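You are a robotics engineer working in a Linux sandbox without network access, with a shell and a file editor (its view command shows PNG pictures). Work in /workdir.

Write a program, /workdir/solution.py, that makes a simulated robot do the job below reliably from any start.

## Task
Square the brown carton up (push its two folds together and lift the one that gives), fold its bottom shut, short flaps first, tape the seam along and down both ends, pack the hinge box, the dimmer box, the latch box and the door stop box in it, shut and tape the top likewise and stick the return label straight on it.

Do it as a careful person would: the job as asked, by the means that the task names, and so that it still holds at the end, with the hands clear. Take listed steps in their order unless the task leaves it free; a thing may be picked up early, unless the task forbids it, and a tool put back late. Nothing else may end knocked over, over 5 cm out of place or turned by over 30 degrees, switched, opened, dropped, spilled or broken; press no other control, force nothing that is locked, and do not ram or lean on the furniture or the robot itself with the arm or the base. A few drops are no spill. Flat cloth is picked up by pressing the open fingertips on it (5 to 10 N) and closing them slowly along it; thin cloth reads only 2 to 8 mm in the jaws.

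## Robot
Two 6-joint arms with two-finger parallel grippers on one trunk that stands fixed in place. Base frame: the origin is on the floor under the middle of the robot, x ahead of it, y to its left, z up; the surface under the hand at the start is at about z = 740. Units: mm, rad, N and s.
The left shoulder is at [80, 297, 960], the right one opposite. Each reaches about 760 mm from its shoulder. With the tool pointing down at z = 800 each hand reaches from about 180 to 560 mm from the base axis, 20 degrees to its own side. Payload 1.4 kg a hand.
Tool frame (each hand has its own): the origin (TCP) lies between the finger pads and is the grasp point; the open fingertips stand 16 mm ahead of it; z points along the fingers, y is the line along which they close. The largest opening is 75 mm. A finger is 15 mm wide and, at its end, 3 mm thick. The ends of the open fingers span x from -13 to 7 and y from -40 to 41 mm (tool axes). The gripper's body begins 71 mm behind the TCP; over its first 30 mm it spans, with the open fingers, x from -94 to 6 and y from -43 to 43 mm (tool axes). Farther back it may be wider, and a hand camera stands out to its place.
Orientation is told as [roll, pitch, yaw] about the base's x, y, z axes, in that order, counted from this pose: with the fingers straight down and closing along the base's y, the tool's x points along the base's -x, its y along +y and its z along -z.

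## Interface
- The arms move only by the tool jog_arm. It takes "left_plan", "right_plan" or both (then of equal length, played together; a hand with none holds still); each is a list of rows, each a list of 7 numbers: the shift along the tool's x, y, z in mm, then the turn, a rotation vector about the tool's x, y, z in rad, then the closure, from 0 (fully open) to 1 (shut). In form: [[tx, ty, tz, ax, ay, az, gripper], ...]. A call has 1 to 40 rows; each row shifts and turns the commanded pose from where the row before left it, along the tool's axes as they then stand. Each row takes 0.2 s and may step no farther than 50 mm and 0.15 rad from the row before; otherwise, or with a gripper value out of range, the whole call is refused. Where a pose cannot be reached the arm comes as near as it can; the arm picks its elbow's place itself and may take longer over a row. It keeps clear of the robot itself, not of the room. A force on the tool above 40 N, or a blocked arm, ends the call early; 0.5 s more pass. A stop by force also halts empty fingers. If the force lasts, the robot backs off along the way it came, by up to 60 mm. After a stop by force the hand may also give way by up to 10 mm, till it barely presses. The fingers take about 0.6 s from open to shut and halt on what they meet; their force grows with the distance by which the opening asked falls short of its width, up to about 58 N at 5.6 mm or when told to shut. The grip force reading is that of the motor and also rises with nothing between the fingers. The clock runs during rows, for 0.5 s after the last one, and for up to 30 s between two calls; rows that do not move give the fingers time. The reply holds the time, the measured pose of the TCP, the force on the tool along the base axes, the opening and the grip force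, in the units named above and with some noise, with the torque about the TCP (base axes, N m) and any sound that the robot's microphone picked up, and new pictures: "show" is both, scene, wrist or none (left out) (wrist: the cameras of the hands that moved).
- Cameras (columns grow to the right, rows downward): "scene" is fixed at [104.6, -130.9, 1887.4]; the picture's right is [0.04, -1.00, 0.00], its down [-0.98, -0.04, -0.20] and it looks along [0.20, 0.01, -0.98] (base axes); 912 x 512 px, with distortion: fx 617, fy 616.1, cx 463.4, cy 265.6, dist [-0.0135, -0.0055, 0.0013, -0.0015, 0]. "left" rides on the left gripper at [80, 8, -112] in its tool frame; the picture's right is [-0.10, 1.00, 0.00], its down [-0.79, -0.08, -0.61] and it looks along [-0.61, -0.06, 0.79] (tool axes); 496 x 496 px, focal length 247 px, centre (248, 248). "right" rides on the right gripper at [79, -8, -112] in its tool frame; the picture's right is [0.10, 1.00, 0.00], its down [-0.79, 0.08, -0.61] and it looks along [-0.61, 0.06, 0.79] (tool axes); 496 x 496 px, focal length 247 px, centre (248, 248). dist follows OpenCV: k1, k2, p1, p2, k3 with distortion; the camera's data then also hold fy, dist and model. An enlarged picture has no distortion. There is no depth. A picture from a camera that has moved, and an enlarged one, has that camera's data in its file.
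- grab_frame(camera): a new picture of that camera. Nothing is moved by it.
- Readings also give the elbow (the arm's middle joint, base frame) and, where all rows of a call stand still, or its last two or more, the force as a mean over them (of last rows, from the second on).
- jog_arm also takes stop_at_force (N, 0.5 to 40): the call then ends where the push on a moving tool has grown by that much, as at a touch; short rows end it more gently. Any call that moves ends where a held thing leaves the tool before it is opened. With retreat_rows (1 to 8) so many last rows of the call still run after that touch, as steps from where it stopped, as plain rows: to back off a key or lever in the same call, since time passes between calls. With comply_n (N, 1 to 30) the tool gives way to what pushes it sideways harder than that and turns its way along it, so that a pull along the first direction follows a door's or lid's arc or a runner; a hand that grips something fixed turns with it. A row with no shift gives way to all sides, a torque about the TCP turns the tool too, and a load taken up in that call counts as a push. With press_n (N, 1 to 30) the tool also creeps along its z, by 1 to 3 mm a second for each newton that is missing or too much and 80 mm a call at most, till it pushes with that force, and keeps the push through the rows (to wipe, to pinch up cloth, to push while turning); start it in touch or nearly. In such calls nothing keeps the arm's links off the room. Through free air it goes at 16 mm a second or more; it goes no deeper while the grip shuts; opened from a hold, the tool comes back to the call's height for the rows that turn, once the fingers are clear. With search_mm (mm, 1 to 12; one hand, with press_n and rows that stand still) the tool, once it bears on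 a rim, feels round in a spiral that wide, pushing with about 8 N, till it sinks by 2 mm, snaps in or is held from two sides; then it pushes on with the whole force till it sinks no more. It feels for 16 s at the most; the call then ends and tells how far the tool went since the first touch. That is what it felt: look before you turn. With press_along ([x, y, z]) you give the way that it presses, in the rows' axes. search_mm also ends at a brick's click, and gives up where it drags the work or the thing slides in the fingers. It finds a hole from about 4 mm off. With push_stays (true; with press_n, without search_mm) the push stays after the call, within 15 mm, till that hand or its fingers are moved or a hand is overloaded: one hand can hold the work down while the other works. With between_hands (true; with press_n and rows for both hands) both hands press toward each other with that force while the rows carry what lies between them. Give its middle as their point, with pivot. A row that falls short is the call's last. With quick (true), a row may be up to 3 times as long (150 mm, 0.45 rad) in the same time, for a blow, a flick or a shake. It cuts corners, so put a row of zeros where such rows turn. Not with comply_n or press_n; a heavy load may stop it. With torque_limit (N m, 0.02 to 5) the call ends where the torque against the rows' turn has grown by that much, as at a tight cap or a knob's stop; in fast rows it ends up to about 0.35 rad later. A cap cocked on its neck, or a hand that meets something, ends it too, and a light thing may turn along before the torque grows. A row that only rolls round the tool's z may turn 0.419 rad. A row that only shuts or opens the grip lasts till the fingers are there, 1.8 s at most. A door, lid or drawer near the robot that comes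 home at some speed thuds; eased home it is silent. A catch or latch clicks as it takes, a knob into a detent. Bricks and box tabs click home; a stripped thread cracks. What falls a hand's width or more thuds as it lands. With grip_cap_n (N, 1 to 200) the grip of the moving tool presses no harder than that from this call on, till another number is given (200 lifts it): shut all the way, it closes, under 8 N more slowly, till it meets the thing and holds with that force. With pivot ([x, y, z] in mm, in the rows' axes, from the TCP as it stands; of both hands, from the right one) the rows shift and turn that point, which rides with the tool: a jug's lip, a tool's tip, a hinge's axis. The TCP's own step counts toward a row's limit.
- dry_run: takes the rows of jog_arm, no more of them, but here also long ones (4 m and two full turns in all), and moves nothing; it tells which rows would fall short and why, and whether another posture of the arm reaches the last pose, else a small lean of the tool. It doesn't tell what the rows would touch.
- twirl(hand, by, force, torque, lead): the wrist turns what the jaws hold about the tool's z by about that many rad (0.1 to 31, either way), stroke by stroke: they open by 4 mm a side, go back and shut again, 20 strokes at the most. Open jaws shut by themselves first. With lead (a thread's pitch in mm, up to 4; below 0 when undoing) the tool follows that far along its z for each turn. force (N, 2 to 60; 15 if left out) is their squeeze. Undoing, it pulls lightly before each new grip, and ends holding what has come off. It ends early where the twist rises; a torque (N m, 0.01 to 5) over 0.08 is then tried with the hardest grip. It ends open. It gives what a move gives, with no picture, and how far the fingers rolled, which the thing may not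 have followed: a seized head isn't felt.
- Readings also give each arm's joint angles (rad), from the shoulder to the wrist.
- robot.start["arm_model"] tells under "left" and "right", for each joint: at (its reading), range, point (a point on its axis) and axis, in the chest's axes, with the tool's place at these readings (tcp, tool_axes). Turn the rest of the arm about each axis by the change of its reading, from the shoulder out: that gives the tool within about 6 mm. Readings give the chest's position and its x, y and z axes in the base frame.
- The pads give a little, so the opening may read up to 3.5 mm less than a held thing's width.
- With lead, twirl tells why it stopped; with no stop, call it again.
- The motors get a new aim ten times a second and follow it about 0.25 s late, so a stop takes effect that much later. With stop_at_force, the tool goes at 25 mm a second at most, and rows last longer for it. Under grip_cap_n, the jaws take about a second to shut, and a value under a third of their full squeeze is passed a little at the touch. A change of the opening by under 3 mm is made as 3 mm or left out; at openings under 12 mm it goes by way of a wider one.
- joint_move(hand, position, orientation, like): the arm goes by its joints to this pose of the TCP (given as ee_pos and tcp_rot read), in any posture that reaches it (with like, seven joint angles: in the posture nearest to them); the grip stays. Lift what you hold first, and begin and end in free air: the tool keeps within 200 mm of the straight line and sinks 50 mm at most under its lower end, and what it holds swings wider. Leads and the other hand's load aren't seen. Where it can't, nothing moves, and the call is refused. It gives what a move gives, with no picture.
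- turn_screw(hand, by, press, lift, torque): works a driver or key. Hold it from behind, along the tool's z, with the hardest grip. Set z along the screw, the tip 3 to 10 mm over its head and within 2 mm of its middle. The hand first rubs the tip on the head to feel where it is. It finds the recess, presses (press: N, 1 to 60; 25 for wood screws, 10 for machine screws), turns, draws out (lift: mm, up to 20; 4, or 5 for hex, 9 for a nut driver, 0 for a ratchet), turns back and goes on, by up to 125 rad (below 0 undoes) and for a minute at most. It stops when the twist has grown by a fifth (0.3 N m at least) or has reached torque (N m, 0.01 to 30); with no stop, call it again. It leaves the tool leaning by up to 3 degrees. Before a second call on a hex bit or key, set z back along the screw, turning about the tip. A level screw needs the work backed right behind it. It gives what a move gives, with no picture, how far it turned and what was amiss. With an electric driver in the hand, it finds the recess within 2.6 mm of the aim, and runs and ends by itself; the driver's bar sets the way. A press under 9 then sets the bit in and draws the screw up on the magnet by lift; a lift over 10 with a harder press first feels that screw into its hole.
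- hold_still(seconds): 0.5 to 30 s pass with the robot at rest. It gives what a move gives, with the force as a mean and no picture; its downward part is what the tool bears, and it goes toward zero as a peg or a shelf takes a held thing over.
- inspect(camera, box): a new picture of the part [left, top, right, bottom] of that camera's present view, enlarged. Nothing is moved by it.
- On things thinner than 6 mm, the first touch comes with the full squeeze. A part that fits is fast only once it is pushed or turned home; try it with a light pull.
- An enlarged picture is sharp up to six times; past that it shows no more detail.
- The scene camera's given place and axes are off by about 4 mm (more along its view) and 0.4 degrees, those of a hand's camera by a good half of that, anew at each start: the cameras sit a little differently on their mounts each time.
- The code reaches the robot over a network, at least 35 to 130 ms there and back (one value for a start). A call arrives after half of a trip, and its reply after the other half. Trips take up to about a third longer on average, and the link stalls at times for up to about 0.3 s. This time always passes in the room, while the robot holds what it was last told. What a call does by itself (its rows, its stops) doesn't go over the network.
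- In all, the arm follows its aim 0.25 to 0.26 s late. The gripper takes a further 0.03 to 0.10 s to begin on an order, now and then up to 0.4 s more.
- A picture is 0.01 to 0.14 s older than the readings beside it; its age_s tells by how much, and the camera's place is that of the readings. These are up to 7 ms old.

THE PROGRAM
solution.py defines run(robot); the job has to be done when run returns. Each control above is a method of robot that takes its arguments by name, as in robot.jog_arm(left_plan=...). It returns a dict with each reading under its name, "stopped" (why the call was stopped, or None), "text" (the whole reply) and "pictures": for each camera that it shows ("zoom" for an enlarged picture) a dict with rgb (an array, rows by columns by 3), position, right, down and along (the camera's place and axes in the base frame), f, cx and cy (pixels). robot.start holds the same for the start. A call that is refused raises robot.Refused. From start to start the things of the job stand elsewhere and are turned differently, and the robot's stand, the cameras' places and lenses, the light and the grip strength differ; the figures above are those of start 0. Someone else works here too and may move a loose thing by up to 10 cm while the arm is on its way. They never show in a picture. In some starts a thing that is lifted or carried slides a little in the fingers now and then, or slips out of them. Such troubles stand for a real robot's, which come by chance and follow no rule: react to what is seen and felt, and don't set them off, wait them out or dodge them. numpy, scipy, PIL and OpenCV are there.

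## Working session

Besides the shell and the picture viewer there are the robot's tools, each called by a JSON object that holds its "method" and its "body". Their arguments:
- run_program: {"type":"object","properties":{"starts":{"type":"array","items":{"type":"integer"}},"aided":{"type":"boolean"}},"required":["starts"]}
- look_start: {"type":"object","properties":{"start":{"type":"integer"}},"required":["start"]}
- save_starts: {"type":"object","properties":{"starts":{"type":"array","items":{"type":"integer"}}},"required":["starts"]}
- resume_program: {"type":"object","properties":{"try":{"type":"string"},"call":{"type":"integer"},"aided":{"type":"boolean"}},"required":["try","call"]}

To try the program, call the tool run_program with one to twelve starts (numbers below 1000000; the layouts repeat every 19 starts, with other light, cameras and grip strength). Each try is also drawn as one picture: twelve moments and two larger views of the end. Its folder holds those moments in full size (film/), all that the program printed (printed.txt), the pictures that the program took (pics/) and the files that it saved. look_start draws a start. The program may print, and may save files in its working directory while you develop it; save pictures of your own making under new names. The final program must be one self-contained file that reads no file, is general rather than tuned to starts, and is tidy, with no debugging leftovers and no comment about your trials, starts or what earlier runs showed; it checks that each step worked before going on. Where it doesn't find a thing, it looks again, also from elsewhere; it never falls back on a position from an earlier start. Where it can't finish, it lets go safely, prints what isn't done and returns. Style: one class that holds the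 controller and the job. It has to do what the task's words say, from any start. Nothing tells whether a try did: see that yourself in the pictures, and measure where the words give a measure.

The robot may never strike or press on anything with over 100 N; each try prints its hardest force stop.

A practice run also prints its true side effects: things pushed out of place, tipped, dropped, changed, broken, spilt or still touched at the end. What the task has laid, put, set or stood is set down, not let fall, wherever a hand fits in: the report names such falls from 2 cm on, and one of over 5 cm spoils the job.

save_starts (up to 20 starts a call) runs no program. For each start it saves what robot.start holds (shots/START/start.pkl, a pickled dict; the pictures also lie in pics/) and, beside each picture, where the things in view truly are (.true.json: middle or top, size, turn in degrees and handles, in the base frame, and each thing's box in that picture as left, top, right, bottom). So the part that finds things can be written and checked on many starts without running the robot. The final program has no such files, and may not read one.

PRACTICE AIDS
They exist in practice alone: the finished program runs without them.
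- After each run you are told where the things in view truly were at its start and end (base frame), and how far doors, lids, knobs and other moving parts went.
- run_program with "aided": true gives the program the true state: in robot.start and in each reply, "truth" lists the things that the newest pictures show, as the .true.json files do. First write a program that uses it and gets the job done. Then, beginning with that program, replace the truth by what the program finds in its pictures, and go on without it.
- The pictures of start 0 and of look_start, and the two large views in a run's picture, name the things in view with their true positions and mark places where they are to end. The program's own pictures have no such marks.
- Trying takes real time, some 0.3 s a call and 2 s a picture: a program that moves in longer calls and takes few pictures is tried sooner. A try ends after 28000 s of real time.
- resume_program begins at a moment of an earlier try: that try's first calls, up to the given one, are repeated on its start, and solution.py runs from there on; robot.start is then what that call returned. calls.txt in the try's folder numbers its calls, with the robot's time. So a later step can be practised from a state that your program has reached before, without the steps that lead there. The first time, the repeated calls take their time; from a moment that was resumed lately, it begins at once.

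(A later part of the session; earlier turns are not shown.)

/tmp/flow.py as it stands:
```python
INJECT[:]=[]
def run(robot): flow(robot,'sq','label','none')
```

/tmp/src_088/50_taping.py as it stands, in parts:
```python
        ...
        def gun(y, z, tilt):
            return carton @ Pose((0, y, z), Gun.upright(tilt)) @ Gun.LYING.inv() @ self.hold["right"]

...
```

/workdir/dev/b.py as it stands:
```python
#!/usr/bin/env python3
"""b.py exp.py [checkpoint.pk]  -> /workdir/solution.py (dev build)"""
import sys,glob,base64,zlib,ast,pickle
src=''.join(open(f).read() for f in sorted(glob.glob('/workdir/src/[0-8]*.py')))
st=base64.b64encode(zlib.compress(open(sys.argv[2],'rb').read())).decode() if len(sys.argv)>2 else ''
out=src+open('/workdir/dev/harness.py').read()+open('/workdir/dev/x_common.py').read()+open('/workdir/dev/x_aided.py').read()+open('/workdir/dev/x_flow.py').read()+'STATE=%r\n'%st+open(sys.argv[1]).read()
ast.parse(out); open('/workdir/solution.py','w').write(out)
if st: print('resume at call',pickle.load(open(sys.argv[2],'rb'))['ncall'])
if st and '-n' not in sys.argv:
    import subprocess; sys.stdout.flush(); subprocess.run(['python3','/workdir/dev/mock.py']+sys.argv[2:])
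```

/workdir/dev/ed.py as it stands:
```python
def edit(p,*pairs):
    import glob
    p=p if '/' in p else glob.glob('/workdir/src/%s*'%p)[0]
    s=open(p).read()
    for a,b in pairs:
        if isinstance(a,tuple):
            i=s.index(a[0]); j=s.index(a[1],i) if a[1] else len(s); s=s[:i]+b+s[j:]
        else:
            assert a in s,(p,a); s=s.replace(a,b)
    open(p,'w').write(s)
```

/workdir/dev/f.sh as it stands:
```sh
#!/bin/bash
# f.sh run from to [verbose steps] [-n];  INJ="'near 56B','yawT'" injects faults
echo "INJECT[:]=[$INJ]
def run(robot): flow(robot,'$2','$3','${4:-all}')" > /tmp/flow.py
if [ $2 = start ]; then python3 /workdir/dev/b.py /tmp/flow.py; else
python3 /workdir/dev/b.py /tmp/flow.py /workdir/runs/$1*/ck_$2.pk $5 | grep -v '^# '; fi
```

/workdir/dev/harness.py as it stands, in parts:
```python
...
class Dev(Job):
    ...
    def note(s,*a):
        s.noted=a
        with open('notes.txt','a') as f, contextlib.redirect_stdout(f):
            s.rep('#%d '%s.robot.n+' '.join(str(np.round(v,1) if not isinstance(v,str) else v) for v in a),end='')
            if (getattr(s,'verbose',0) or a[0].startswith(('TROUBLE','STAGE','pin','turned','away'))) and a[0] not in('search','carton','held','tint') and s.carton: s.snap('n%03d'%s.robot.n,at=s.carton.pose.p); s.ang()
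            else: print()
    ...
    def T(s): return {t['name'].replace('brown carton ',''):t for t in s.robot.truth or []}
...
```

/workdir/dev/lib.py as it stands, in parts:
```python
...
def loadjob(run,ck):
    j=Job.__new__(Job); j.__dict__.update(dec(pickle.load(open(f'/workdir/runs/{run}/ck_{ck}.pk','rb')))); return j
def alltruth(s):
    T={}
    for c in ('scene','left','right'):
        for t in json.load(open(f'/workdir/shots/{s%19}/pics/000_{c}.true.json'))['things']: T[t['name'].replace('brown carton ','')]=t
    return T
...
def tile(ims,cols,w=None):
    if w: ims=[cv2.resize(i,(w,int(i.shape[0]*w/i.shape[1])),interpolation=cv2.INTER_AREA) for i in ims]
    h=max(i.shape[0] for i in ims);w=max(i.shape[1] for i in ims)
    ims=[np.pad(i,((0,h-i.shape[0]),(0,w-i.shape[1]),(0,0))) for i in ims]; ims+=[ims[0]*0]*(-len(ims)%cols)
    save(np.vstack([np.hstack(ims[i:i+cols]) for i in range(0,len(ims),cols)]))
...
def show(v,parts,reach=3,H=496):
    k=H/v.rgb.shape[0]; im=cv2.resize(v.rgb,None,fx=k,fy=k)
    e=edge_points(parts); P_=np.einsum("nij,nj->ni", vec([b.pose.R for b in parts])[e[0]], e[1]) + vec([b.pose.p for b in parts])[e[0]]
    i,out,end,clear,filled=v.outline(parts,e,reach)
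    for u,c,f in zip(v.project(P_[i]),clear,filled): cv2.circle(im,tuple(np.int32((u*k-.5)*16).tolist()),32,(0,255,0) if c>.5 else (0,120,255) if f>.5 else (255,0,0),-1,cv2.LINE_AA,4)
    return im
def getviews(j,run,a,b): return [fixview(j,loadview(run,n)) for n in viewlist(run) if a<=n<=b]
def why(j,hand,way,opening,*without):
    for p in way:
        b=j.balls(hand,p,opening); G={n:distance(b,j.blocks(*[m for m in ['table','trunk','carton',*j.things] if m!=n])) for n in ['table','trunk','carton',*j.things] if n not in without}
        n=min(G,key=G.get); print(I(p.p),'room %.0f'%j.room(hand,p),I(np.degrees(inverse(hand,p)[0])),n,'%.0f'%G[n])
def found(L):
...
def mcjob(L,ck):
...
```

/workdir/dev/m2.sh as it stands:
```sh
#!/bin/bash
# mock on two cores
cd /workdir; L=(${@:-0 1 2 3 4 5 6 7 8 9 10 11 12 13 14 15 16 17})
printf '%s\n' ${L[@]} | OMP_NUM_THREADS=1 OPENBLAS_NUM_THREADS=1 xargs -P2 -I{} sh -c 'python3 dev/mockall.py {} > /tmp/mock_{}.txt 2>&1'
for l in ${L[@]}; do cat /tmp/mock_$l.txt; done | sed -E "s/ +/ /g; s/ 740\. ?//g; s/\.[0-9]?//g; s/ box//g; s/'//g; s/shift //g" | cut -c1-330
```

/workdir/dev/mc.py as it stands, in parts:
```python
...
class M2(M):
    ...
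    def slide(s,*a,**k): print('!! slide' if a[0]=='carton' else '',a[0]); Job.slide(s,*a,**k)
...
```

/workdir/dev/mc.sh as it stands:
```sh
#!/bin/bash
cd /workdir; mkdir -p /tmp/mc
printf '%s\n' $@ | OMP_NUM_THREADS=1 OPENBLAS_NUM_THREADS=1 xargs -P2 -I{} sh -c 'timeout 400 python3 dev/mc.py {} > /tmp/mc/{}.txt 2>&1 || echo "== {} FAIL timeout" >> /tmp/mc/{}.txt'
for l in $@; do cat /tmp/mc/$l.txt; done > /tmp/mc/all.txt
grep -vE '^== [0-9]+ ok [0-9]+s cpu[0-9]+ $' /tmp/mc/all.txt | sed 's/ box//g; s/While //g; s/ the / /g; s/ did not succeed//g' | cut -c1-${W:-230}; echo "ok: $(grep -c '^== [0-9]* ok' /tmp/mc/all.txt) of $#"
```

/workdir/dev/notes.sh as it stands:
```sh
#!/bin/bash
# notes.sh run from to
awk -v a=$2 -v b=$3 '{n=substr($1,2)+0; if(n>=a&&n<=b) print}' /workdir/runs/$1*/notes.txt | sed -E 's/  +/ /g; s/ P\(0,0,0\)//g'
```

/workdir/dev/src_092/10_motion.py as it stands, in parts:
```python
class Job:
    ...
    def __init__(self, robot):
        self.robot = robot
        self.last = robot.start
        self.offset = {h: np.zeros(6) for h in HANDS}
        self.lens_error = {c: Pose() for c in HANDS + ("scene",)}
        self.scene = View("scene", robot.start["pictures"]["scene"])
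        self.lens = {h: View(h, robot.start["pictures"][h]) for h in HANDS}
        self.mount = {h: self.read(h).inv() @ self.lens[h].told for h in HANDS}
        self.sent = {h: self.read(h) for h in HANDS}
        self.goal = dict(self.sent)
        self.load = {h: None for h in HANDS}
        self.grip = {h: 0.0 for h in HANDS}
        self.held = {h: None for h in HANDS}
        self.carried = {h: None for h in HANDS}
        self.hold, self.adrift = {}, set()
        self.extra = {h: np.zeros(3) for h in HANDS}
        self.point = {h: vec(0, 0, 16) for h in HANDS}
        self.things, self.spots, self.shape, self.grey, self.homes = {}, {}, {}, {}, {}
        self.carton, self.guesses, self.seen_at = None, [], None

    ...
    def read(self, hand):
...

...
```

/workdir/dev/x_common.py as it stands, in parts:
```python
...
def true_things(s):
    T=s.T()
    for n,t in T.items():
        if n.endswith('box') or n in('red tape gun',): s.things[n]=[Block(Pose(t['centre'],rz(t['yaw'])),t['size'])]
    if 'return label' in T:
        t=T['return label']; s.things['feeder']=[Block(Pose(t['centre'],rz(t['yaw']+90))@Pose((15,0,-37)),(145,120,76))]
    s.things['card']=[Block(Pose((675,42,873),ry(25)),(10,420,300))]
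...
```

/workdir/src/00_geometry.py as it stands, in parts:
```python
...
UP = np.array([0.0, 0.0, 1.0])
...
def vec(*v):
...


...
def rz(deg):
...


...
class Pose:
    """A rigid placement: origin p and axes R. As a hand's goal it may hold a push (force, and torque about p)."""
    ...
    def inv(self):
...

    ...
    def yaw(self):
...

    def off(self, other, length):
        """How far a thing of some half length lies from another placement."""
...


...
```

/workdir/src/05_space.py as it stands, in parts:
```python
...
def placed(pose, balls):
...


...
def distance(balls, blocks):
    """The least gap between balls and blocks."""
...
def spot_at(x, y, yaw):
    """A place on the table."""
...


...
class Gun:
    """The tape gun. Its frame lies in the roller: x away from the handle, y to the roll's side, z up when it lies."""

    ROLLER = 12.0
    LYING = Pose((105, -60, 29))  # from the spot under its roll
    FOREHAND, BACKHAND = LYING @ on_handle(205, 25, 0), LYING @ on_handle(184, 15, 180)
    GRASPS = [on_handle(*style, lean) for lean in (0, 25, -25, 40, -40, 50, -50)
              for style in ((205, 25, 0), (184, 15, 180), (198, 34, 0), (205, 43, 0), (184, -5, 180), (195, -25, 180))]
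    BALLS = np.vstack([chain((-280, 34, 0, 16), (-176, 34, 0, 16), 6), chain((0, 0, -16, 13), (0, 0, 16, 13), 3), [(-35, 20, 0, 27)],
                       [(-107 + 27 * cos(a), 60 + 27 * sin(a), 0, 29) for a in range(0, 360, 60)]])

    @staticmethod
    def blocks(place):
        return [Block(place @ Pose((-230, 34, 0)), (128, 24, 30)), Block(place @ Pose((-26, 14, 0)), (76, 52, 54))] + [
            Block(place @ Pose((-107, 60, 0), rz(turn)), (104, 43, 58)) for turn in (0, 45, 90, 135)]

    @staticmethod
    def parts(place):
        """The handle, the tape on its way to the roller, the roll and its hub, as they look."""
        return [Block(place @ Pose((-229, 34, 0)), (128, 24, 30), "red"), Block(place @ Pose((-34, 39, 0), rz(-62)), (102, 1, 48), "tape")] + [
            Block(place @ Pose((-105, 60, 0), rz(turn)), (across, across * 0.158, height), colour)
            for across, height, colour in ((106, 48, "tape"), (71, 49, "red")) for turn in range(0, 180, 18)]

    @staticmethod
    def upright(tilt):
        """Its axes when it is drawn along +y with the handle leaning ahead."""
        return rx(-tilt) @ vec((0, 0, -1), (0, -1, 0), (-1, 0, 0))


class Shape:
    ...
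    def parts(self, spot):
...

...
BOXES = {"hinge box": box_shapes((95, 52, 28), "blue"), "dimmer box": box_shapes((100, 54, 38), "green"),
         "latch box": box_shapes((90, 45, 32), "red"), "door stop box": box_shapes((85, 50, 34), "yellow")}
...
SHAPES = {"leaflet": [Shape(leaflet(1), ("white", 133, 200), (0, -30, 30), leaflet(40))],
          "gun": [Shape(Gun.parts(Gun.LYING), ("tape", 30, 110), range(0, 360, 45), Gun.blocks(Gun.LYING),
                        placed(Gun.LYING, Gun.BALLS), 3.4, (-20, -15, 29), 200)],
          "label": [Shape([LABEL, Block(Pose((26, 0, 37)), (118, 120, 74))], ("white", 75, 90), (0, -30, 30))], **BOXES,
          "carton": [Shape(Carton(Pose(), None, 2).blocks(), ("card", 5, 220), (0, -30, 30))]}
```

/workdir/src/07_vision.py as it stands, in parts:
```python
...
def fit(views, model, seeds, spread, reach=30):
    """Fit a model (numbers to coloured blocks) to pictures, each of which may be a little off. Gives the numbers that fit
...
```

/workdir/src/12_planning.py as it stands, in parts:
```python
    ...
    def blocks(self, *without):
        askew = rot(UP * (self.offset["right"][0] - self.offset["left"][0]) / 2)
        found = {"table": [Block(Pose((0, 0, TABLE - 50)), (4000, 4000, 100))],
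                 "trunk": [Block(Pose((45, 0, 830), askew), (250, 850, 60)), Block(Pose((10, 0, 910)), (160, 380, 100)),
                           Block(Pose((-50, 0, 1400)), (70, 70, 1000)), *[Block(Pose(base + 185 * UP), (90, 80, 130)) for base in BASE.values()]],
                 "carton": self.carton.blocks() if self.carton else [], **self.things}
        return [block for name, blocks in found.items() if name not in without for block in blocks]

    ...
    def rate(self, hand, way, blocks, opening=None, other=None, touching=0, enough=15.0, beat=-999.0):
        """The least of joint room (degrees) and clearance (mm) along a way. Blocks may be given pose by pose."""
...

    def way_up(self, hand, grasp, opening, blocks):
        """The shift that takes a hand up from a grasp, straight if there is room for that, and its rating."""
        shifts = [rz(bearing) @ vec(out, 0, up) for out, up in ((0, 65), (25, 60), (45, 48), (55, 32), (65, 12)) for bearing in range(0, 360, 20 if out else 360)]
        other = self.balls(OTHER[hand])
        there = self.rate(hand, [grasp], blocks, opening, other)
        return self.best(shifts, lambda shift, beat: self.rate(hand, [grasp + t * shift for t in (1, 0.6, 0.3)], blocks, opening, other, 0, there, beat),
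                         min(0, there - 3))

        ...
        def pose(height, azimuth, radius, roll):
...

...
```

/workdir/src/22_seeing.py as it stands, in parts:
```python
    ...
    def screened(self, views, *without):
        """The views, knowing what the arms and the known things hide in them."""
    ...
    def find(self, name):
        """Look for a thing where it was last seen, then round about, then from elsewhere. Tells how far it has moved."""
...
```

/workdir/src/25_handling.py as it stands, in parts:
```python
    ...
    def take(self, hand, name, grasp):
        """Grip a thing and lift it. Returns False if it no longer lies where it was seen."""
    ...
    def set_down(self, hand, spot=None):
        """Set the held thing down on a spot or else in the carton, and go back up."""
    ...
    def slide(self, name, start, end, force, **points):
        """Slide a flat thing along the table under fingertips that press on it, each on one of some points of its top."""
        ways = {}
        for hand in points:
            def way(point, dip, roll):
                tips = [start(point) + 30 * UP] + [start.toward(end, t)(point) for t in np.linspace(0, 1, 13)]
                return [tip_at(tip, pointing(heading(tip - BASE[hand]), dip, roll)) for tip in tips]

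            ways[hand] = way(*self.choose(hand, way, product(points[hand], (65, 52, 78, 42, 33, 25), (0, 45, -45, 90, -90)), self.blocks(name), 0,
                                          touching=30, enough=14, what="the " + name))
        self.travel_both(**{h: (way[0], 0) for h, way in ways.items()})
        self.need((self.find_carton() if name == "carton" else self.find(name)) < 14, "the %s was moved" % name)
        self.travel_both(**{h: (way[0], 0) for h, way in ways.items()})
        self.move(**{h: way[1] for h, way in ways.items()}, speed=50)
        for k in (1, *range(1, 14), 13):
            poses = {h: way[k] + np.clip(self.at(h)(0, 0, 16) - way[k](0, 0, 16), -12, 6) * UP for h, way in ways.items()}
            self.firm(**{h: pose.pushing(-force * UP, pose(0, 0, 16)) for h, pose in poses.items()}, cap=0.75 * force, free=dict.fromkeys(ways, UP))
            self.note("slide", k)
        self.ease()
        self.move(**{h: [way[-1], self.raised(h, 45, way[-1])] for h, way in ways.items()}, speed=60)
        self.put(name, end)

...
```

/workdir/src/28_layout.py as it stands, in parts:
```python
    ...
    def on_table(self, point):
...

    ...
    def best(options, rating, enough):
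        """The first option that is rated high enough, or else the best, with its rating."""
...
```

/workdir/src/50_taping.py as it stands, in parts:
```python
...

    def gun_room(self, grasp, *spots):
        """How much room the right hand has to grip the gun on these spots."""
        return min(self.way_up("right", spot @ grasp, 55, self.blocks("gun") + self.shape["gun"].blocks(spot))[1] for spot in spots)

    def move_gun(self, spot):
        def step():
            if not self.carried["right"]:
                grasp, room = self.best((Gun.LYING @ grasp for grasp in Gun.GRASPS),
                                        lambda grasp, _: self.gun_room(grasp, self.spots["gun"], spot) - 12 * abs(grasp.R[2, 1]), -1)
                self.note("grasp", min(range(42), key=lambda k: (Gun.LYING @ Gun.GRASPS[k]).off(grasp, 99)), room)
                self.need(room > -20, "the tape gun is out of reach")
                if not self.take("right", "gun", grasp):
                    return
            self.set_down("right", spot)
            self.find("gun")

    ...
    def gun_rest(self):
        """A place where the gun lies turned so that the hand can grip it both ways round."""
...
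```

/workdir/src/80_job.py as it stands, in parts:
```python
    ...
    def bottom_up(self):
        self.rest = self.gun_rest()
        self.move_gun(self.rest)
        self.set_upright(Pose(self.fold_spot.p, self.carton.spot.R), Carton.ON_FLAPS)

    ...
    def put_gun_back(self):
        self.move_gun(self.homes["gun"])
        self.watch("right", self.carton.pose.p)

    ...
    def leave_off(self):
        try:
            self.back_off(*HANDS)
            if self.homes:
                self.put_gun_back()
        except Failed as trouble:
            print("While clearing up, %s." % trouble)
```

```bash
cd /workdir && grep -l "grasp" /tmp/mock_*.txt; cat > /tmp/a.py <<'E'
exec(open('/workdir/dev/lib.py').read())
import re
for f in glob.glob('/tmp/mock_*.txt'):
  if '!! grasp' in open(f).read():
    L=int(re.findall(r'\d+',f)[0]); j=found(L); s0=j.spots['gun']; print(L,s0.p,s0.yaw())
    print([(k,round(j.gun_room(Gun.LYING@g,s0))) for k,g in enumerate(Gun.GRASPS) if j.gun_room(Gun.LYING@g,s0)>-25])
    why(j,'right',[s0@Gun.FOREHAND+u*UP for u in (0,30,65)],55,'gun','carton')
j=mcjob(4000,'last'); s0=j.spots['gun']; print(s0.p,s0.yaw())
E
python3 /tmp/a.py
```

```text
/tmp/mock_0.txt
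/tmp/mock_8.txt
0 [ 406.8 -347.   740. ] 3.4669497603076995
[(0, -18), (2, -21), (3, -20), (6, -16), (7, -23), (8, -19), (9, -20), (10, -23), (11, -24), (12, -20), (14, -22), (15, -21), (18, -11), (19, -14), (20, -19), (21, -19), (22, -12), (23, -12), (24, -21), (26, -23), (27, -18), (30, -17), (31, -15), (32, -18), (33, -20), (34, -9), (35, -14), (36, -21), (38, -23), (39, -17)]
(309,-379,766) room 25 (-20,11,151,-6,80,-22) trunk -18
(309,-379,796) room 27 (-20,4,149,4,80,-22) trunk -13
(309,-379,831) room 30 (-20,-3,145,15,80,-22) trunk 21
8 [ 414.  -255.6  740. ] 2.991352393599856
[(0, -8), (2, -10), (3, -18), (6, -6), (8, -9), (9, -18), (12, -9), (14, -12), (15, -18), (18, -5), (20, -8), (21, -17), (23, -24), (24, -10), (26, -12), (27, -17), (30, -7), (32, -8), (33, -15), (34, -19), (35, -16), (36, -11), (38, -13), (39, -17), (40, -24), (41, -18)]
(316,-287,766) room 22 (3,10,153,-8,90,0) trunk -8
(316,-287,796) room 24 (3,2,151,2,90,0) trunk -5
(316,-287,831) room 28 (3,-5,147,13,90,0) trunk 24
[  59. -480.  740.] -41.0
```

```bash
cd /workdir && sed -n '1,95p' src/20_calibration.py | grep -n -A32 "def calibrate"; cat > /tmp/a.py <<'E'
exec(open('/workdir/dev/lib.py').read())
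E=[]
for f in sorted(glob.glob('/workdir/runs/0[89]*/ck_found.pk'))[-34:]:
    run=f.split('/')[-2]; L=int(run.split('start')[1])%19; k=loadjob(run,'found'); T=alltruth(L)
    A=vec([T[n]['centre'] for n in [*BOXES,'return label'] if n in T]); B=vec([k.spots[n.replace('return ','')].p for n in [*BOXES,'return label'] if n in T])
    o=least_squares(lambda x:(Pose((*x[:2],0),rz(x[2]))(A)-B)[:,:2].ravel(),[0,0,0]).x
    a=np.degrees(k.offset['right'][0]-k.offset['left'][0])/2; t=k.scene.pose.p-rz(a)@k.scene.told.p; G=k.scene.pose@k.scene.told.inv()
    E.append((L,*o,*t[:2],a,*G(0,0,850)[:2],G.yaw()))
E=vec(sorted(E)); print(E[::2]); print((E[:,4:7]-E[:,1:4]).std(0),(E[:,7:]-E[:,1:4]).std(0),E[:,1:4].std(0),E[:,1:4].mean(0))
E
python3 /tmp/a.py
```

```text
69:    def calibrate(self, views):
70-        """Find the joint offsets and camera mounts with which the rays of matched features meet."""
71-        first, second, rays_a, rays_b = self.match_views(views)
72-        n = len(views)
73-        lens = np.r_[[0.005] * 3, [2.0] * 3]
74-        arm = np.r_[np.radians([1.5, 0.6, 0.6, 2.5, 2.5, 3.0]), lens]
75-        play = np.r_[[0.0015] * 3, [0.5] * 3]
76-        spread = np.r_[arm, arm, [0.007] * 3, [4.0] * 3,
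77-                       np.ravel([play * (0.02 if v.name == "scene" else 1) for v in views])]
78-
79-        def cameras(x):
80-            for k, hand in enumerate(HANDS):
81-                self.offset[hand] = x[12 * k:12 * k + 6].copy()
82-            for name, k in (("left", 6), ("right", 18), ("scene", 24)):
83-                self.lens_error[name] = Pose(x[k + 3:k + 6], rot(x[k:k + 3]))
84-            return [self.place_view(v).pose for v in views]
85-
86-        x = np.zeros(len(spread))
87-        for scale in [0.06] * 3 + [0.025] * 3 + [0.01] * 4 + [0.004] * 4 + [0.002] * 6:
88-            chain = np.c_[np.zeros((6 * n, 30)), np.eye(6 * n)]
89-            moved = [cameras(x + np.eye(len(x))[k] * spread * 0.01) for k in range(30)]
90-            poses = cameras(x)
91-            for k in range(30):
92-                chain[:, k] = np.ravel([np.r_[log(b.R @ a.R.T), b.p - a.p] for a, b in zip(poses, moved[k])]) / (0.01 * spread[k])
93-            own = x[30:].reshape(n, 6)
94-            R = vec([rot(d[:3]) @ pose.R for d, pose in zip(own, poses)])
95-            P = vec([pose.p for pose in poses]) + own[:, 3:]
[[   0.   -11.2   -1.7    0.2   -0.5   -0.8    0.2   -6.8    1.7    0.2]
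 [   2.    -8.    -3.3   -0.1    1.8   -0.6   -0.2   -7.2    3.9   -0. ]
 [   3.   -13.2   -1.1    0.5   -2.8    1.6   -0.1   -9.4    1.7    0.5]
 [   5.    -2.4   -1.6    0.4    2.9    2.     0.5   -2.9    1.1    0.4]
 [   5.    -1.7   -2.4    0.4    3.8   -2.1    0.5   -8.4    4.1   -0.1]
 [   7.   -10.    -1.4    0.8   -1.1   -2.8    0.9  -11.4   -1.7    0.6]
 [   8.    -2.9    1.7   -0.2    9.7   10.2   -0.5   -3.4    7.8    0. ]
 [   9.   -19.3   -2.4   -0.2   -5.3   -6.4   -0.1  -24.9   -4.3    0. ]
 [   9.   -18.8   -1.8   -0.   -11.4   -9.8    0.2  -22.    -3.6    0.3]
 [  10.    -1.8    2.     0.7    0.5    0.     0.9   -5.3    0.7    1.1]
 [  12.    -2.5    0.1   -1.    -5.4   -0.2   -0.9   -0.5   -3.2   -0.6]
 [  12.    -1.4   -0.2   -1.     8.6    0.8   -0.9    0.4    1.6   -0.5]
 [  14.     1.3   -0.2   -2.8   58.8   -7.2   -2.4   18.3   -5.5   -1.5]
 [  15.   -10.7    0.3   -0.7    2.     3.    -0.7   -4.     5.1   -0.5]
 [  16.   -11.9    0.    -0.4   -0.6    0.7   -0.7  -18.7    1.7   -0.2]
 [  18.  -128.4 -151.7    7.9   -4.8    9.2   -1.6  -12.7   -3.2   -1.2]
 [  18.    -3.6   -2.9   -2.2    7.6   -0.8   -2.3    2.5   -3.8   -2.5]]
[21.7 27.6  1.6] [20.2 25.3  1.6] [21.5 25.6  1.7] [-10.1  -5.2  -0.2]
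```

```bash
cd /workdir && cat > /tmp/e.py <<'E'
exec(open('/workdir/dev/ed.py').read())
edit('12',("Pose((45, 0, 830), askew), (250, 850, 60)","Pose((40, 0, 830), askew), (244, 846, 60)"),
("    def way_up(self, hand, grasp, opening, blocks):","    def way_up(self, hand, grasp, opening, blocks, beat=-999.0):"),
("""        return self.best(shifts, lambda shift, beat: self.rate(hand, [grasp + t * shift for t in (1, 0.6, 0.3)], blocks, opening, other, 0, there, beat),
""","""        if there <= beat:
            return shifts[0], there
        return self.best(shifts, lambda shift, top: self.rate(hand, [grasp + t * shift for t in (1, 0.6, 0.3)], blocks, opening, other, 0, there, top),
"""))
edit('05',("((205, 25, 0), (184, 15, 180), (198, 34, 0), (205, 43, 0),","((205, 25, 0), (184, 15, 180), (198, 34, 0), (205, 43, 0), (216, 10, 0),"))
edit('50',(("    def gun_room(","            self.set_down(\"right\", spot)"),'''    def gun_room(self, grasp, *spots, beat=-999.0):
        """How much room the right hand has to grip the gun on these spots. A leaning grasp counts for less."""
        return min(self.way_up("right", spot @ grasp, 55, self.blocks("gun") + self.shape["gun"].blocks(spot), beat)[1]
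                   for spot in spots) - 12 * abs(grasp.R[2, 1])

    def gun_grasp(self, *spots, enough=-1):
        return self.best((Gun.LYING @ grasp for grasp in Gun.GRASPS), lambda grasp, beat: self.gun_room(grasp, *spots, beat=max(beat, -16)), enough)

    def handy_spot(self, spot, enough):
        """The spot, or else the nearest to it, on which the hand has enough room to grip the gun."""
        def rating(end, beat):
            room = min(self.on_table(end.p) - 50, 4 * distance(placed(end, self.shape["gun"].balls), self.blocks("table", "trunk", "gun")))
            return room if room <= max(beat, enough - 5) else min(room, self.gun_grasp(end, self.rest, enough=enough)[1])

        shifts = [rz(bearing) @ spot.R[:, 0] * far for far in (0, 18, 36, 60, 100, 160) for bearing in range(0, 360, 30 if far else 360)]
        return self.best((spot + shift for shift in shifts), rating, enough)[0]

    def move_gun(self, spot):
        """Carry the gun to a spot. Where the hand can't grip it, a fingertip on its hub slides it out first."""
        def step():
            if not self.carried["right"]:
                grasp, room = self.gun_grasp(self.spots["gun"], spot)
                self.note("grasp", min(range(49), key=lambda k: (Gun.LYING @ Gun.GRASPS[k]).off(grasp, 99)), room)
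                if room < -12 and self.gun_grasp(self.spots["gun"], self.rest)[1] < -12:
                    self.slide("gun", self.spots["gun"], self.handy_spot(self.spots["gun"], 0), 12, right=[(0, 0, 54)])
                    return self.find("gun")
                if not self.take("right", "gun", grasp):
                    return
'''))
edit('80',('self.move_gun(self.homes["gun"])','self.move_gun(self.handy_spot(self.homes["gun"], -12))'),
("            if self.homes:\n","            if self.rest:\n"))
edit('10',("self.carton, self.guesses, self.seen_at = None, [], None","self.carton, self.guesses, self.seen_at, self.rest = None, [], None, None"))
E
python3 /tmp/e.py; grep -n "homes" src/*.py | cut -c1-140; dev/m2.sh 0 8 3 | grep -E '!!|rror|While|=='; W=300 dev/mc.sh 4000 4001 4002 4003
```

```text
src/10_motion.py:21:        self.things, self.spots, self.shape, self.grey, self.homes = {}, {}, {}, {}, {}
src/22_seeing.py:108:        self.homes = dict(self.spots)
src/80_job.py:57:        self.move_gun(self.handy_spot(self.homes["gun"], -12))
== 0 953 s, cpu 13 [spots (425,5,22) (455,-20,57) (405,85,18), door stop [417 430] 20 6, latch [469 328] -176 6, dimmer [569 446] -164 9, latch [588 337] -176 10, rest [ 340 -300] 40 14, hinge [425 404] 16 9, label 20 32 [-50 50 0] [ 9 5 15 ]]
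!! grasp 4 5
== 8 858 s, cpu 11 [spots (425,5,22) (455,-20,57) (405,85,18), rest [ 340 -300] 40 15, label 26 32 [-50 50 0] [12 5 15 ]]
== 3 922 s, cpu 14 [spots (425,5,22) (455,-20,57) (415,85,18), rest [ 360 -300] 50 15, label 20 32 [-50 50 0] [15 5 15 ]]
!! left the door stop [, 52, -45] -20 (0s)
!! left the door stop [, 42, -90] -17 (0s)
!! left the door stop [, 65, -45] -3 (0s)
== 4000 ok 1061s cpu33 !! slide carton | !! grasp 27 -21 | !! grasp 9 -3 | !! grasp 21 -10 | !! near wall 0 left travel
== 4001 ok 1051s cpu32 !! slide carton | !! grasp 27 -20 | !! grasp 9 -3 | !! grasp 21 -9 | !! near wall -1 left travel
== 4002 ok 1061s cpu36 !! slide carton | !! grasp 27 -21 | !! right gun ['.', 78, -45] -27 (0.1s) | !! grasp 13 -3 | !! grasp 11 -9 | !! near wall 3 left travel | !! near wall 5 left bend_over
== 4003 ok 1064s cpu37 !! slide carton | !! grasp 37 -26 | !! grasp 10 -2 | !! grasp 27 -9 | !! near wall -5 left travel | !! near wall -3 left bend_over | !! room right -1.1 call 573
ok: 4 of 4
```

```bash
cd /workdir && cat > /tmp/e.py <<'E'
exec(open('/workdir/dev/ed.py').read())
edit('25',("(65, 52, 78, 42, 33, 25)","(65, 52, 78, 42, 33, 25, 92, 108)"))
edit('22',("        self.homes = dict(self.spots)\n",""))
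edit('10',("self.grey, self.homes = {}, {}, {}, {}, {}","self.grey = {}, {}, {}, {}"),("self.seen_at, self.rest = None, [], None, None","self.seen_at = None, [], None\n        self.home = self.rest = None"))
edit('80',('self.homes["gun"]','self.home'),("self.rest = self.gun_rest()",'self.home, self.rest = self.spots["gun"], self.gun_rest()'))
E
python3 /tmp/e.py; W=300 dev/mc.sh 4002 4004; dev/f.sh 098_start18 sq label none -n
```

```text
== 4002 ok 1059s cpu35 !! slide carton | !! grasp 27 -21 | !! right gun ['.', 108, -45] -12 (0.2s) | !! grasp 13 -3 | !! grasp 11 -9 | !! near wall 3 left travel
== 4004 ok 1045s cpu22 !! slide carton | !! grasp 27 -10 | !! near wall 9 left topple | !! near wall -3 left travel | !! room right -1.9 call 131
ok: 2 of 2
resume at call 236
```

{"method": "resume_program", "body": {"try": "098_start18", "call": 236, "aided": true}}

```text
start 18: the program ran to its end; ended at 508 s after 86 calls; force stops 0; side effects: none; picture: runs/099_start18/film.png
truly, at the start (base frame, mm): brown carton middle [276.0, -171.0, 742.0], turned -133.0 degrees; hinge box middle [347.0, 65.0, 754.0], turned -134.0 degrees; brown carton inside top [243.0, -140.0, 828.0], turned -133.0 degrees; dimmer box middle [461.0, -278.0, 759.0], turned -146.0 degrees; latch box middle [417.0, 6.0, 756.0], turned -101.0 degrees; door stop box middle [578.0, -145.0, 757.0], turned 43.0 degrees; return label middle [-12.0, -621.0, 815.0], turned -133.0 degrees; brown carton back top flap middle [228.0, -359.0, 752.0], turned to 0.0 degrees (shut 90.0, open 0.0); brown carton front top flap middle [344.0, -235.0, 742.0], turned to 0.0 degrees (shut 90.0, open 0.0); brown carton left top flap middle [365.0, -207.0, 749.0], turned to 0.0 degrees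 (shut 90.0, open 0.0); brown carton back wall middle [159.0, -295.0, 752.0], turned to 178.0 degrees (shut 90.0, open 0.0); brown carton left wall middle [300.0, -145.0, 749.0], turned to 2.0 degrees (shut 90.0, open 0.0); leaflet middle [475.0, -476.0, 873.0], turned -133.0 degrees; brown carton back bottom flap middle [91.0, -230.0, 752.0], turned to 0.0 degrees (shut 90.0, open 0.0); brown carton front bottom flap middle [208.0, -107.0, 742.0], turned to 0.0 degrees (shut 90.0, open 0.0); brown carton left bottom flap middle [235.0, -84.0, 749.0], turned to 0.0 degrees (shut 90.0, open 0.0)
truly, at the end (base frame, mm): brown carton middle [423.0, 6.0, 742.0], turned -98.0 degrees; hinge box middle [138.0, -732.0, 754.0], turned 99.0 degrees; dimmer box middle [231.0, -642.0, 759.0], turned 115.0 degrees; latch box middle [227.0, -805.0, 756.0], turned 67.0 degrees; door stop box middle [590.0, -204.0, 757.0], turned 51.0 degrees; return label middle [-12.0, -621.0, 815.0], turned -133.0 degrees; brown carton back bottom flap middle [325.0, -20.0, 910.0], turned to 0.0 degrees (shut 90.0, open 0.0); brown carton left bottom flap middle [349.0, 120.0, 827.0], turned to 0.0 degrees (shut 90.0, open 0.0); brown carton back wall middle [418.0, -34.0, 910.0], turned to 104.0 degrees (shut 90.0, open 0.0); brown carton left wall middle [438.0, 107.0, 827.0], turned to 76.0 degrees (shut 90.0, open 0.0); red tape gun middle [21.0, -468.0, 769.0], turned -41.0 degrees; brown carton front bottom flap middle [331.0, 20.0, 742.0], turned to 0.2 degrees (shut 90.0, open 0.0); brown carton right bottom flap middle [314.0, -121.0, 826.0], turned to -0.0 degrees (shut 90.0, open 0.0); brown carton back top flap middle [510.0, -48.0, 910.0], turned to 0.4 degrees (shut 90.0, open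 0.0); brown carton left top flap middle [527.0, 94.0, 827.0], turned to 0.1 degrees (shut 90.0, open 0.0); leaflet middle [475.0, -476.0, 873.0], turned -133.0 degrees
truly, parts that move: brown carton back top flap turns from 90 (shut) to 0 (open) degrees: 0 at the start, 0 to 0.6 on the way, 0.4 at the end; brown carton front top flap turns from 90 (shut) to 0 (open) degrees: 0 at the start, 0 to 0.2 on the way, 0.1 at the end; brown carton left top flap turns from 90 (shut) to 0 (open) degrees: 0 at the start, 0 to 0.1 on the way, 0.1 at the end; brown carton back wall turns from 90 (shut) to 0 (open) degrees: 178 at the start, 47.8 to 178 on the way, 104 at the end; brown carton left wall turns from 90 (shut) to 0 (open) degrees: 2 at the start, 2 to 132.2 on the way, 76 at the end; brown carton back bottom flap turns from 90 (shut) to 0 (open) degrees: 0 at the start, 0 to 0 on the way, 0 at the end; brown carton front bottom flap turns from 90 (shut) to 0 (open) degrees: 0 at the start, 0 to 0.2 on the way, 0.2 at the end; brown carton left bottom flap turns from 90 (shut) to 0 (open) degrees: 0 at the start, 0 to 0 on the way, 0 at the end
!! grasp 23 -17
  search #240 gun False sc3 
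  search #240 gun False sc18 
  search #251 gun False sc3 
  [252] the gun is not to be seen
While moving the tape gun, the gun is not to be seen.
!! grasp 23 -17
  search #258 gun False sc0 
  search #258 gun False sc19 
  search #268 gun False sc1 
  [269] the gun is not to be seen
While moving the tape gun, the gun is not to be seen.
!! grasp 23 -17
  search #275 gun False sc2 
  search #275 gun False sc21 
  search #285 gun False sc4 
  [286] the gun is not to be seen
While moving the tape gun, the gun is not to be seen.
!! grasp 23 -17
  search #292 gun False sc0 
  search #292 gun False sc20 
  search #302 gun False sc0 
  [303] the gun is not to be seen
While moving the tape gun, the gun is not to be seen.
!! grasp 23 -17
  search #309 gun False sc0 
  search #309 gun False sc13 
  search #319 gun False sc5 
  [320] the gun is not to be seen
While moving the tape gun, the gun is not to be seen.
FAILED in stand #322 Failed('moving the tape gun did not succeed') [('move_gun', 1910), ('repeat', 1388)]
```

```bash
cd /workdir && dev/notes.sh 099_start18 237 252 | cut -c1-150; cat > /tmp/a.py <<'E'
exec(open('/workdir/dev/lib.py').read())
r='099_start18'; j=loadjob('098_start18','sq'); j.note=lambda *a:print(*a)
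V=j.screened(getviews(j,r,238,251),'gun'); S=j.shape['gun']; s0=j.spots['gun']
tile([show(v,S.parts(s0),H=330)[:,:450] for v in V if v.name!='left'],4)
E
python3 /tmp/a.py
```

```text
#240 search gun 0 [ 30.6 -499.1 -41.5 0. ] 3.2 |l e(2,-3,-2) w75 |r e(0,1,3) w0
#240 search gun 0 [ 31.4 -485.6 -46. 10.3] 18.1 |l e(2,-3,-2) w75 |r e(0,1,3) w0
#243 search gun 160 [ 30.4 -498.7 -41.2 0. ] 2.9 |l e(2,-3,-2) w75 |r e(0,1,3) w0
#251 search gun 760 [ 609.9 -431.4 16.5 -0. ] 3.8 |l e(-3,1,-2) w75 |r e(-2,2,0) w75
#251 TROUBLE the gun is not to be seen |l e(-3,1,-2) w75 |r e(-2,2,0) w75 lw=76 (423,6,742) -98.0
```

View /tmp/m.png

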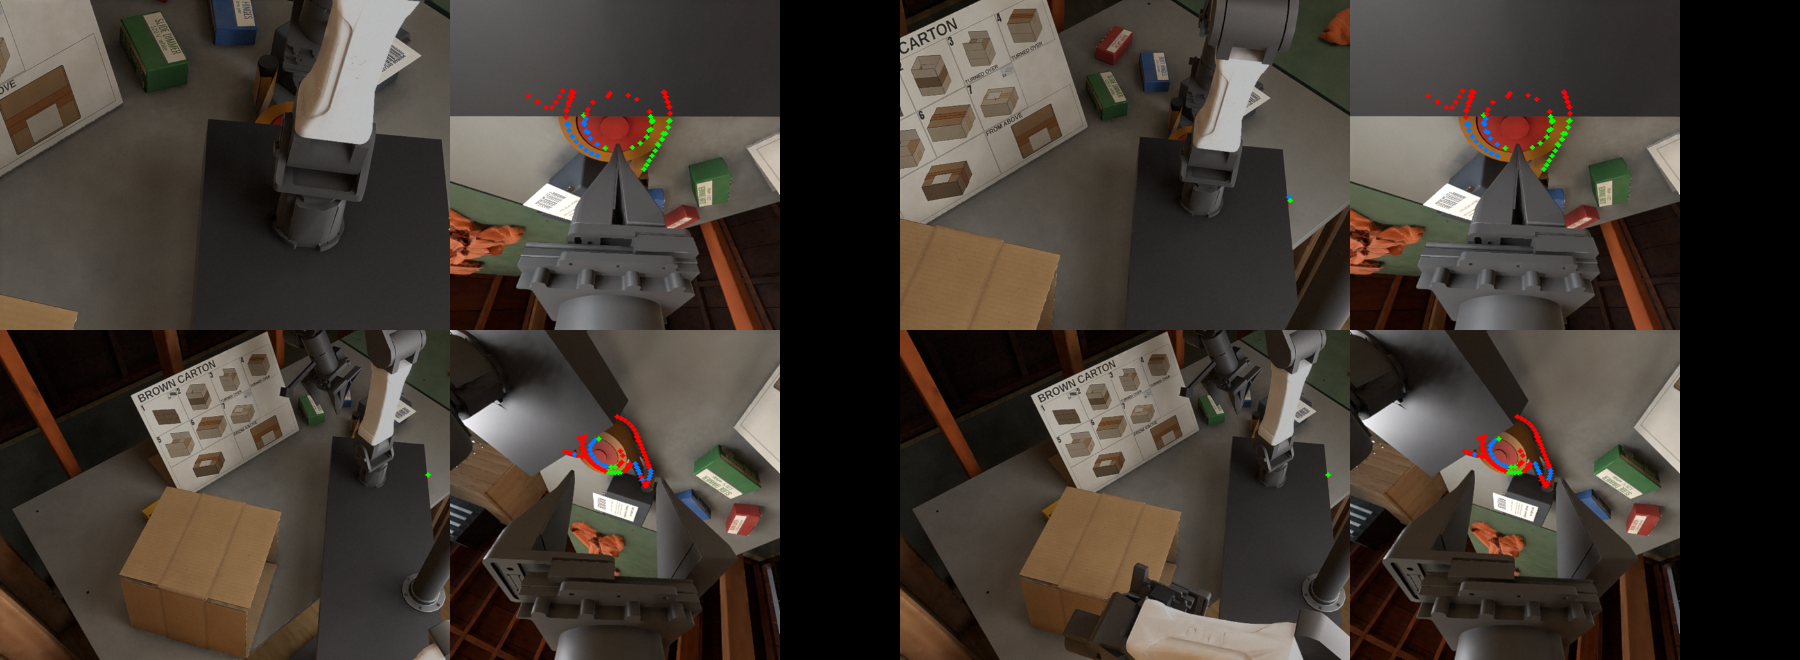

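```bash
cd /workdir && for r in 098_start18 098_start37 098_start50 098_start53 091_start40 091_start47; do echo "$r $(grep ' put ' runs/$r/notes.txt | sed -E 's/ \|l.*//; s/.* ([-0-9.]+) *\]/\1/' | tr '\n' ' ')"; done; sed -n 1,68p src/20_calibration.py; cat > /tmp/a.py <<'E'
exec(open('/workdir/dev/lib.py').read())
for L in range(19):
    run=[f for f in sorted(glob.glob('/workdir/runs/*/ck_found.pk')) if int(f.split('start')[-1].split('/')[0])%19==L][-1].split('/')[-2]
    j=loadjob(run,'found'); V=getviews(j,run,0,j.ncall); o=[]
    for n in ['gun','label','carton',*BOXES]:
        S=SHAPES[n][0]; s0=j.spots[n]
        x,sc=fit(j.screened(V,n),lambda x:S.parts(spot_at(*x[:3])+x[3]*UP),[(*s0.p[:2],s0.yaw(),0)],(40,40,30,20),16); o.append('%5.1f(%d)'%(x[3],sc*100))
    print(L,*o,flush=True)
E
python3 /tmp/a.py
```

```text
098_start18 3. 7.7 4.5 -9.2 
098_start37 4.5 8.9 6.2 -7.9 
098_start50 -1.5 2. -0.6 -3.4 -0.6 -1.9 -1.9 4.8 0.3 
098_start53 -0.3 1.7 -0.2 -5.3 -4.3 -1.8 -0.9 4.8 0.5 
091_start40 1.5 0.8 -0.1 0.9 -0.4 -2.3 1.5 0.4 
091_start47 1.3 1.5 1.1 1.3 -0.6 1.6 -1.3 4.3 0.8 
    # ---- cameras and self-calibration

    def place_view(self, view):
        """Give a view the corrected place of its camera."""
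        if view.name == "scene":
            view.pose = view.told @ self.lens_error["scene"]
        else:
            tool = self.corrected(view.name, view.told @ self.mount[view.name].inv())
            view.pose = tool @ self.mount[view.name] @ self.lens_error[view.name]
        view.balls = view.arm_depth = None
        return view

    def look(self, camera, box=None):
        if box is None:
            picture = self.call("grab_frame", camera=camera)["pictures"][camera]
        else:
            picture = self.call("inspect", camera=camera, box=[int(v) for v in box])["pictures"]["zoom"]
        view = self.place_view(View(camera, picture))
        view.hands = {h: (self.read(h), self.width(h)) for h in HANDS}
        if camera != "scene":
            view.strain += norm(self.aim(camera).push[:3]) / 5
        return view

    @staticmethod
    def features(view):
        """SIFT features of a picture and of slanted copies of it, so that far-apart views match."""
        gray = cv2.cvtColor(view.rgb, cv2.COLOR_RGB2GRAY)
        mask = np.full(gray.shape, 255, np.uint8)
        if view.name != "scene":
            outline = [(240, 200), (258, 200), (330, 315), (405, 340), (405, 420), (355, 496), (140, 496), (90, 420),
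                       (90, 340), (168, 315)]
            cv2.fillPoly(mask, [np.int32(outline * view.size / 496)], 0)
        sift = cv2.SIFT_create(nfeatures=900 if view.name != "scene" else 2000, contrastThreshold=0.015)
        places, marks = [np.zeros((0, 2))], [np.zeros((0, 128), np.float32)]
        for squeeze, angle in ((1, 0), (1.8, 0), (1.8, 45), (1.8, 90), (1.8, 135)):
            M = 1.3 * np.diag([1 / squeeze, 1]) @ rz(angle)[:2, :2]
            corners = vec([(0, 0), (1, 0), (0, 1), (1, 1)]) * view.size @ M.T
            warp, size = np.c_[M, -corners.min(0)], tuple(int(v) for v in np.ptp(corners, axis=0))
            keys, marked = sift.detectAndCompute(cv2.warpAffine(gray, warp, size, flags=cv2.INTER_CUBIC),
                                                 cv2.erode(cv2.warpAffine(mask, warp, size), np.ones((9, 9))))
            if keys:
                places.append((vec([k.pt for k in keys]) - 0.25 - warp[:, 2]) @ np.linalg.inv(M).T + 0.5)
                marks.append(np.sqrt(marked / marked.sum(1, keepdims=True)))
        return np.vstack(places), np.vstack(marks)

    def match_views(self, views):
        """Pairs of rays that meet in one point: both views' numbers and both rays."""
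        found = [self.features(v) for v in views]
        pairs = []
        for i, (places_i, marks_i) in enumerate(found):
            for j, (places_j, marks_j) in enumerate(found[:i]):
                if views[i].name == views[j].name == "scene" or min(len(places_i), len(places_j)) < 20:
                    continue
                likeness = marks_i @ marks_j.T
                best = likeness.argmax(1)
                top = likeness[np.arange(len(best)), best]
                keep = np.flatnonzero((top > 0.88) & (top >= likeness.max(0)[best]))
                elsewhere = np.abs(places_j[None] - places_j[best[keep]][:, None]).max(2) > 5
                second = np.where(elsewhere, likeness[keep], 0).max(1)
                keep = keep[1 - top[keep] < 0.56 * (1 - second)]
                if len(keep) >= 8:
                    pairs.append(np.c_[np.tile([i, j], (len(keep), 1)), views[i].rays(places_i[keep]),
                                       views[j].rays(places_j[best[keep]])])
        if not pairs:
            raise Failed("the cameras see nothing in common")
        pairs = np.vstack(pairs)
        return pairs[:, 0].astype(int), pairs[:, 1].astype(int), pairs[:, 2:5], pairs[:, 5:8]

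0   1.6(70)   3.6(90)   2.8(85)   1.7(66)   0.1(77)   0.3(85)  -2.0(58)
1  -1.1(73)   0.4(94)   0.6(84)  -1.5(75)  -1.6(85)  -2.8(63)  -3.7(71)
2  -1.1(69)  -0.2(92)  -1.6(87)  -0.4(90)  -3.8(68)  -4.7(79)  -4.9(59)
3  -0.5(72)  -0.7(91)   0.8(84)   0.3(82)  -2.8(69)  -0.8(89)  -6.8(60)
4  -4.2(75)  -3.9(88)  -2.4(85)  -3.3(88)  -4.5(81)  -6.4(92)  -8.3(69)
5   1.2(72)   2.2(90)   1.8(87)   0.0(91)  -2.0(74)  -3.1(84)  -2.7(72)
6  -1.2(74)  -0.6(92)   1.1(84)  -0.1(89)  -1.2(91)  -3.0(78)  -3.4(62)
7   2.2(73)   1.1(90)   3.3(86)   3.3(88)   0.9(78)   3.6(86)  -0.1(74)
8  -1.0(71)  -1.6(94)   0.8(84)  -1.9(83)  -4.9(71)  -1.6(91)  -4.1(62)
9  -0.5(73)  -1.0(94)   2.6(83)   2.7(76)  -1.6(65)   0.5(71)   0.3(51)
10  -1.9(74)  -1.0(89)   0.9(85)  -0.2(85)  -4.4(70)  -1.5(87)  -4.6(65)
11   2.0(69)   2.2(92)   3.8(86)   0.7(80)   0.6(88)   0.8(77)  -2.6(70)
12  -1.4(71)  -0.6(92)  -0.4(87)  -0.7(88)  -2.2(87)  -3.9(85)  -6.8(72)
13  -1.0(73)  -1.9(91)   1.5(85)   0.7(89)  -2.2(84)  -0.0(86)  -3.5(76)
14  -0.2(72)   1.1(93)  -0.3(83)   1.3(75)  -0.6(63)  -0.5(87)  -3.0(63)
15  -1.9(74)  -1.7(89)  -1.2(87)  -1.2(86)  -3.5(80)  -3.3(79)  -5.9(68)
16   0.8(70)   3.0(91)   1.9(85)   1.6(82)   0.1(80)   0.0(77)  -3.2(71)
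17   0.3(72)   1.6(91)   1.5(86)   0.9(93)   0.1(92)  -1.3(77)  -2.8(55)
18   8.5(55)  11.8(94)  -0.9(81)  -4.5(84)  -7.3(71)  -6.2(77)  -9.3(71)
```

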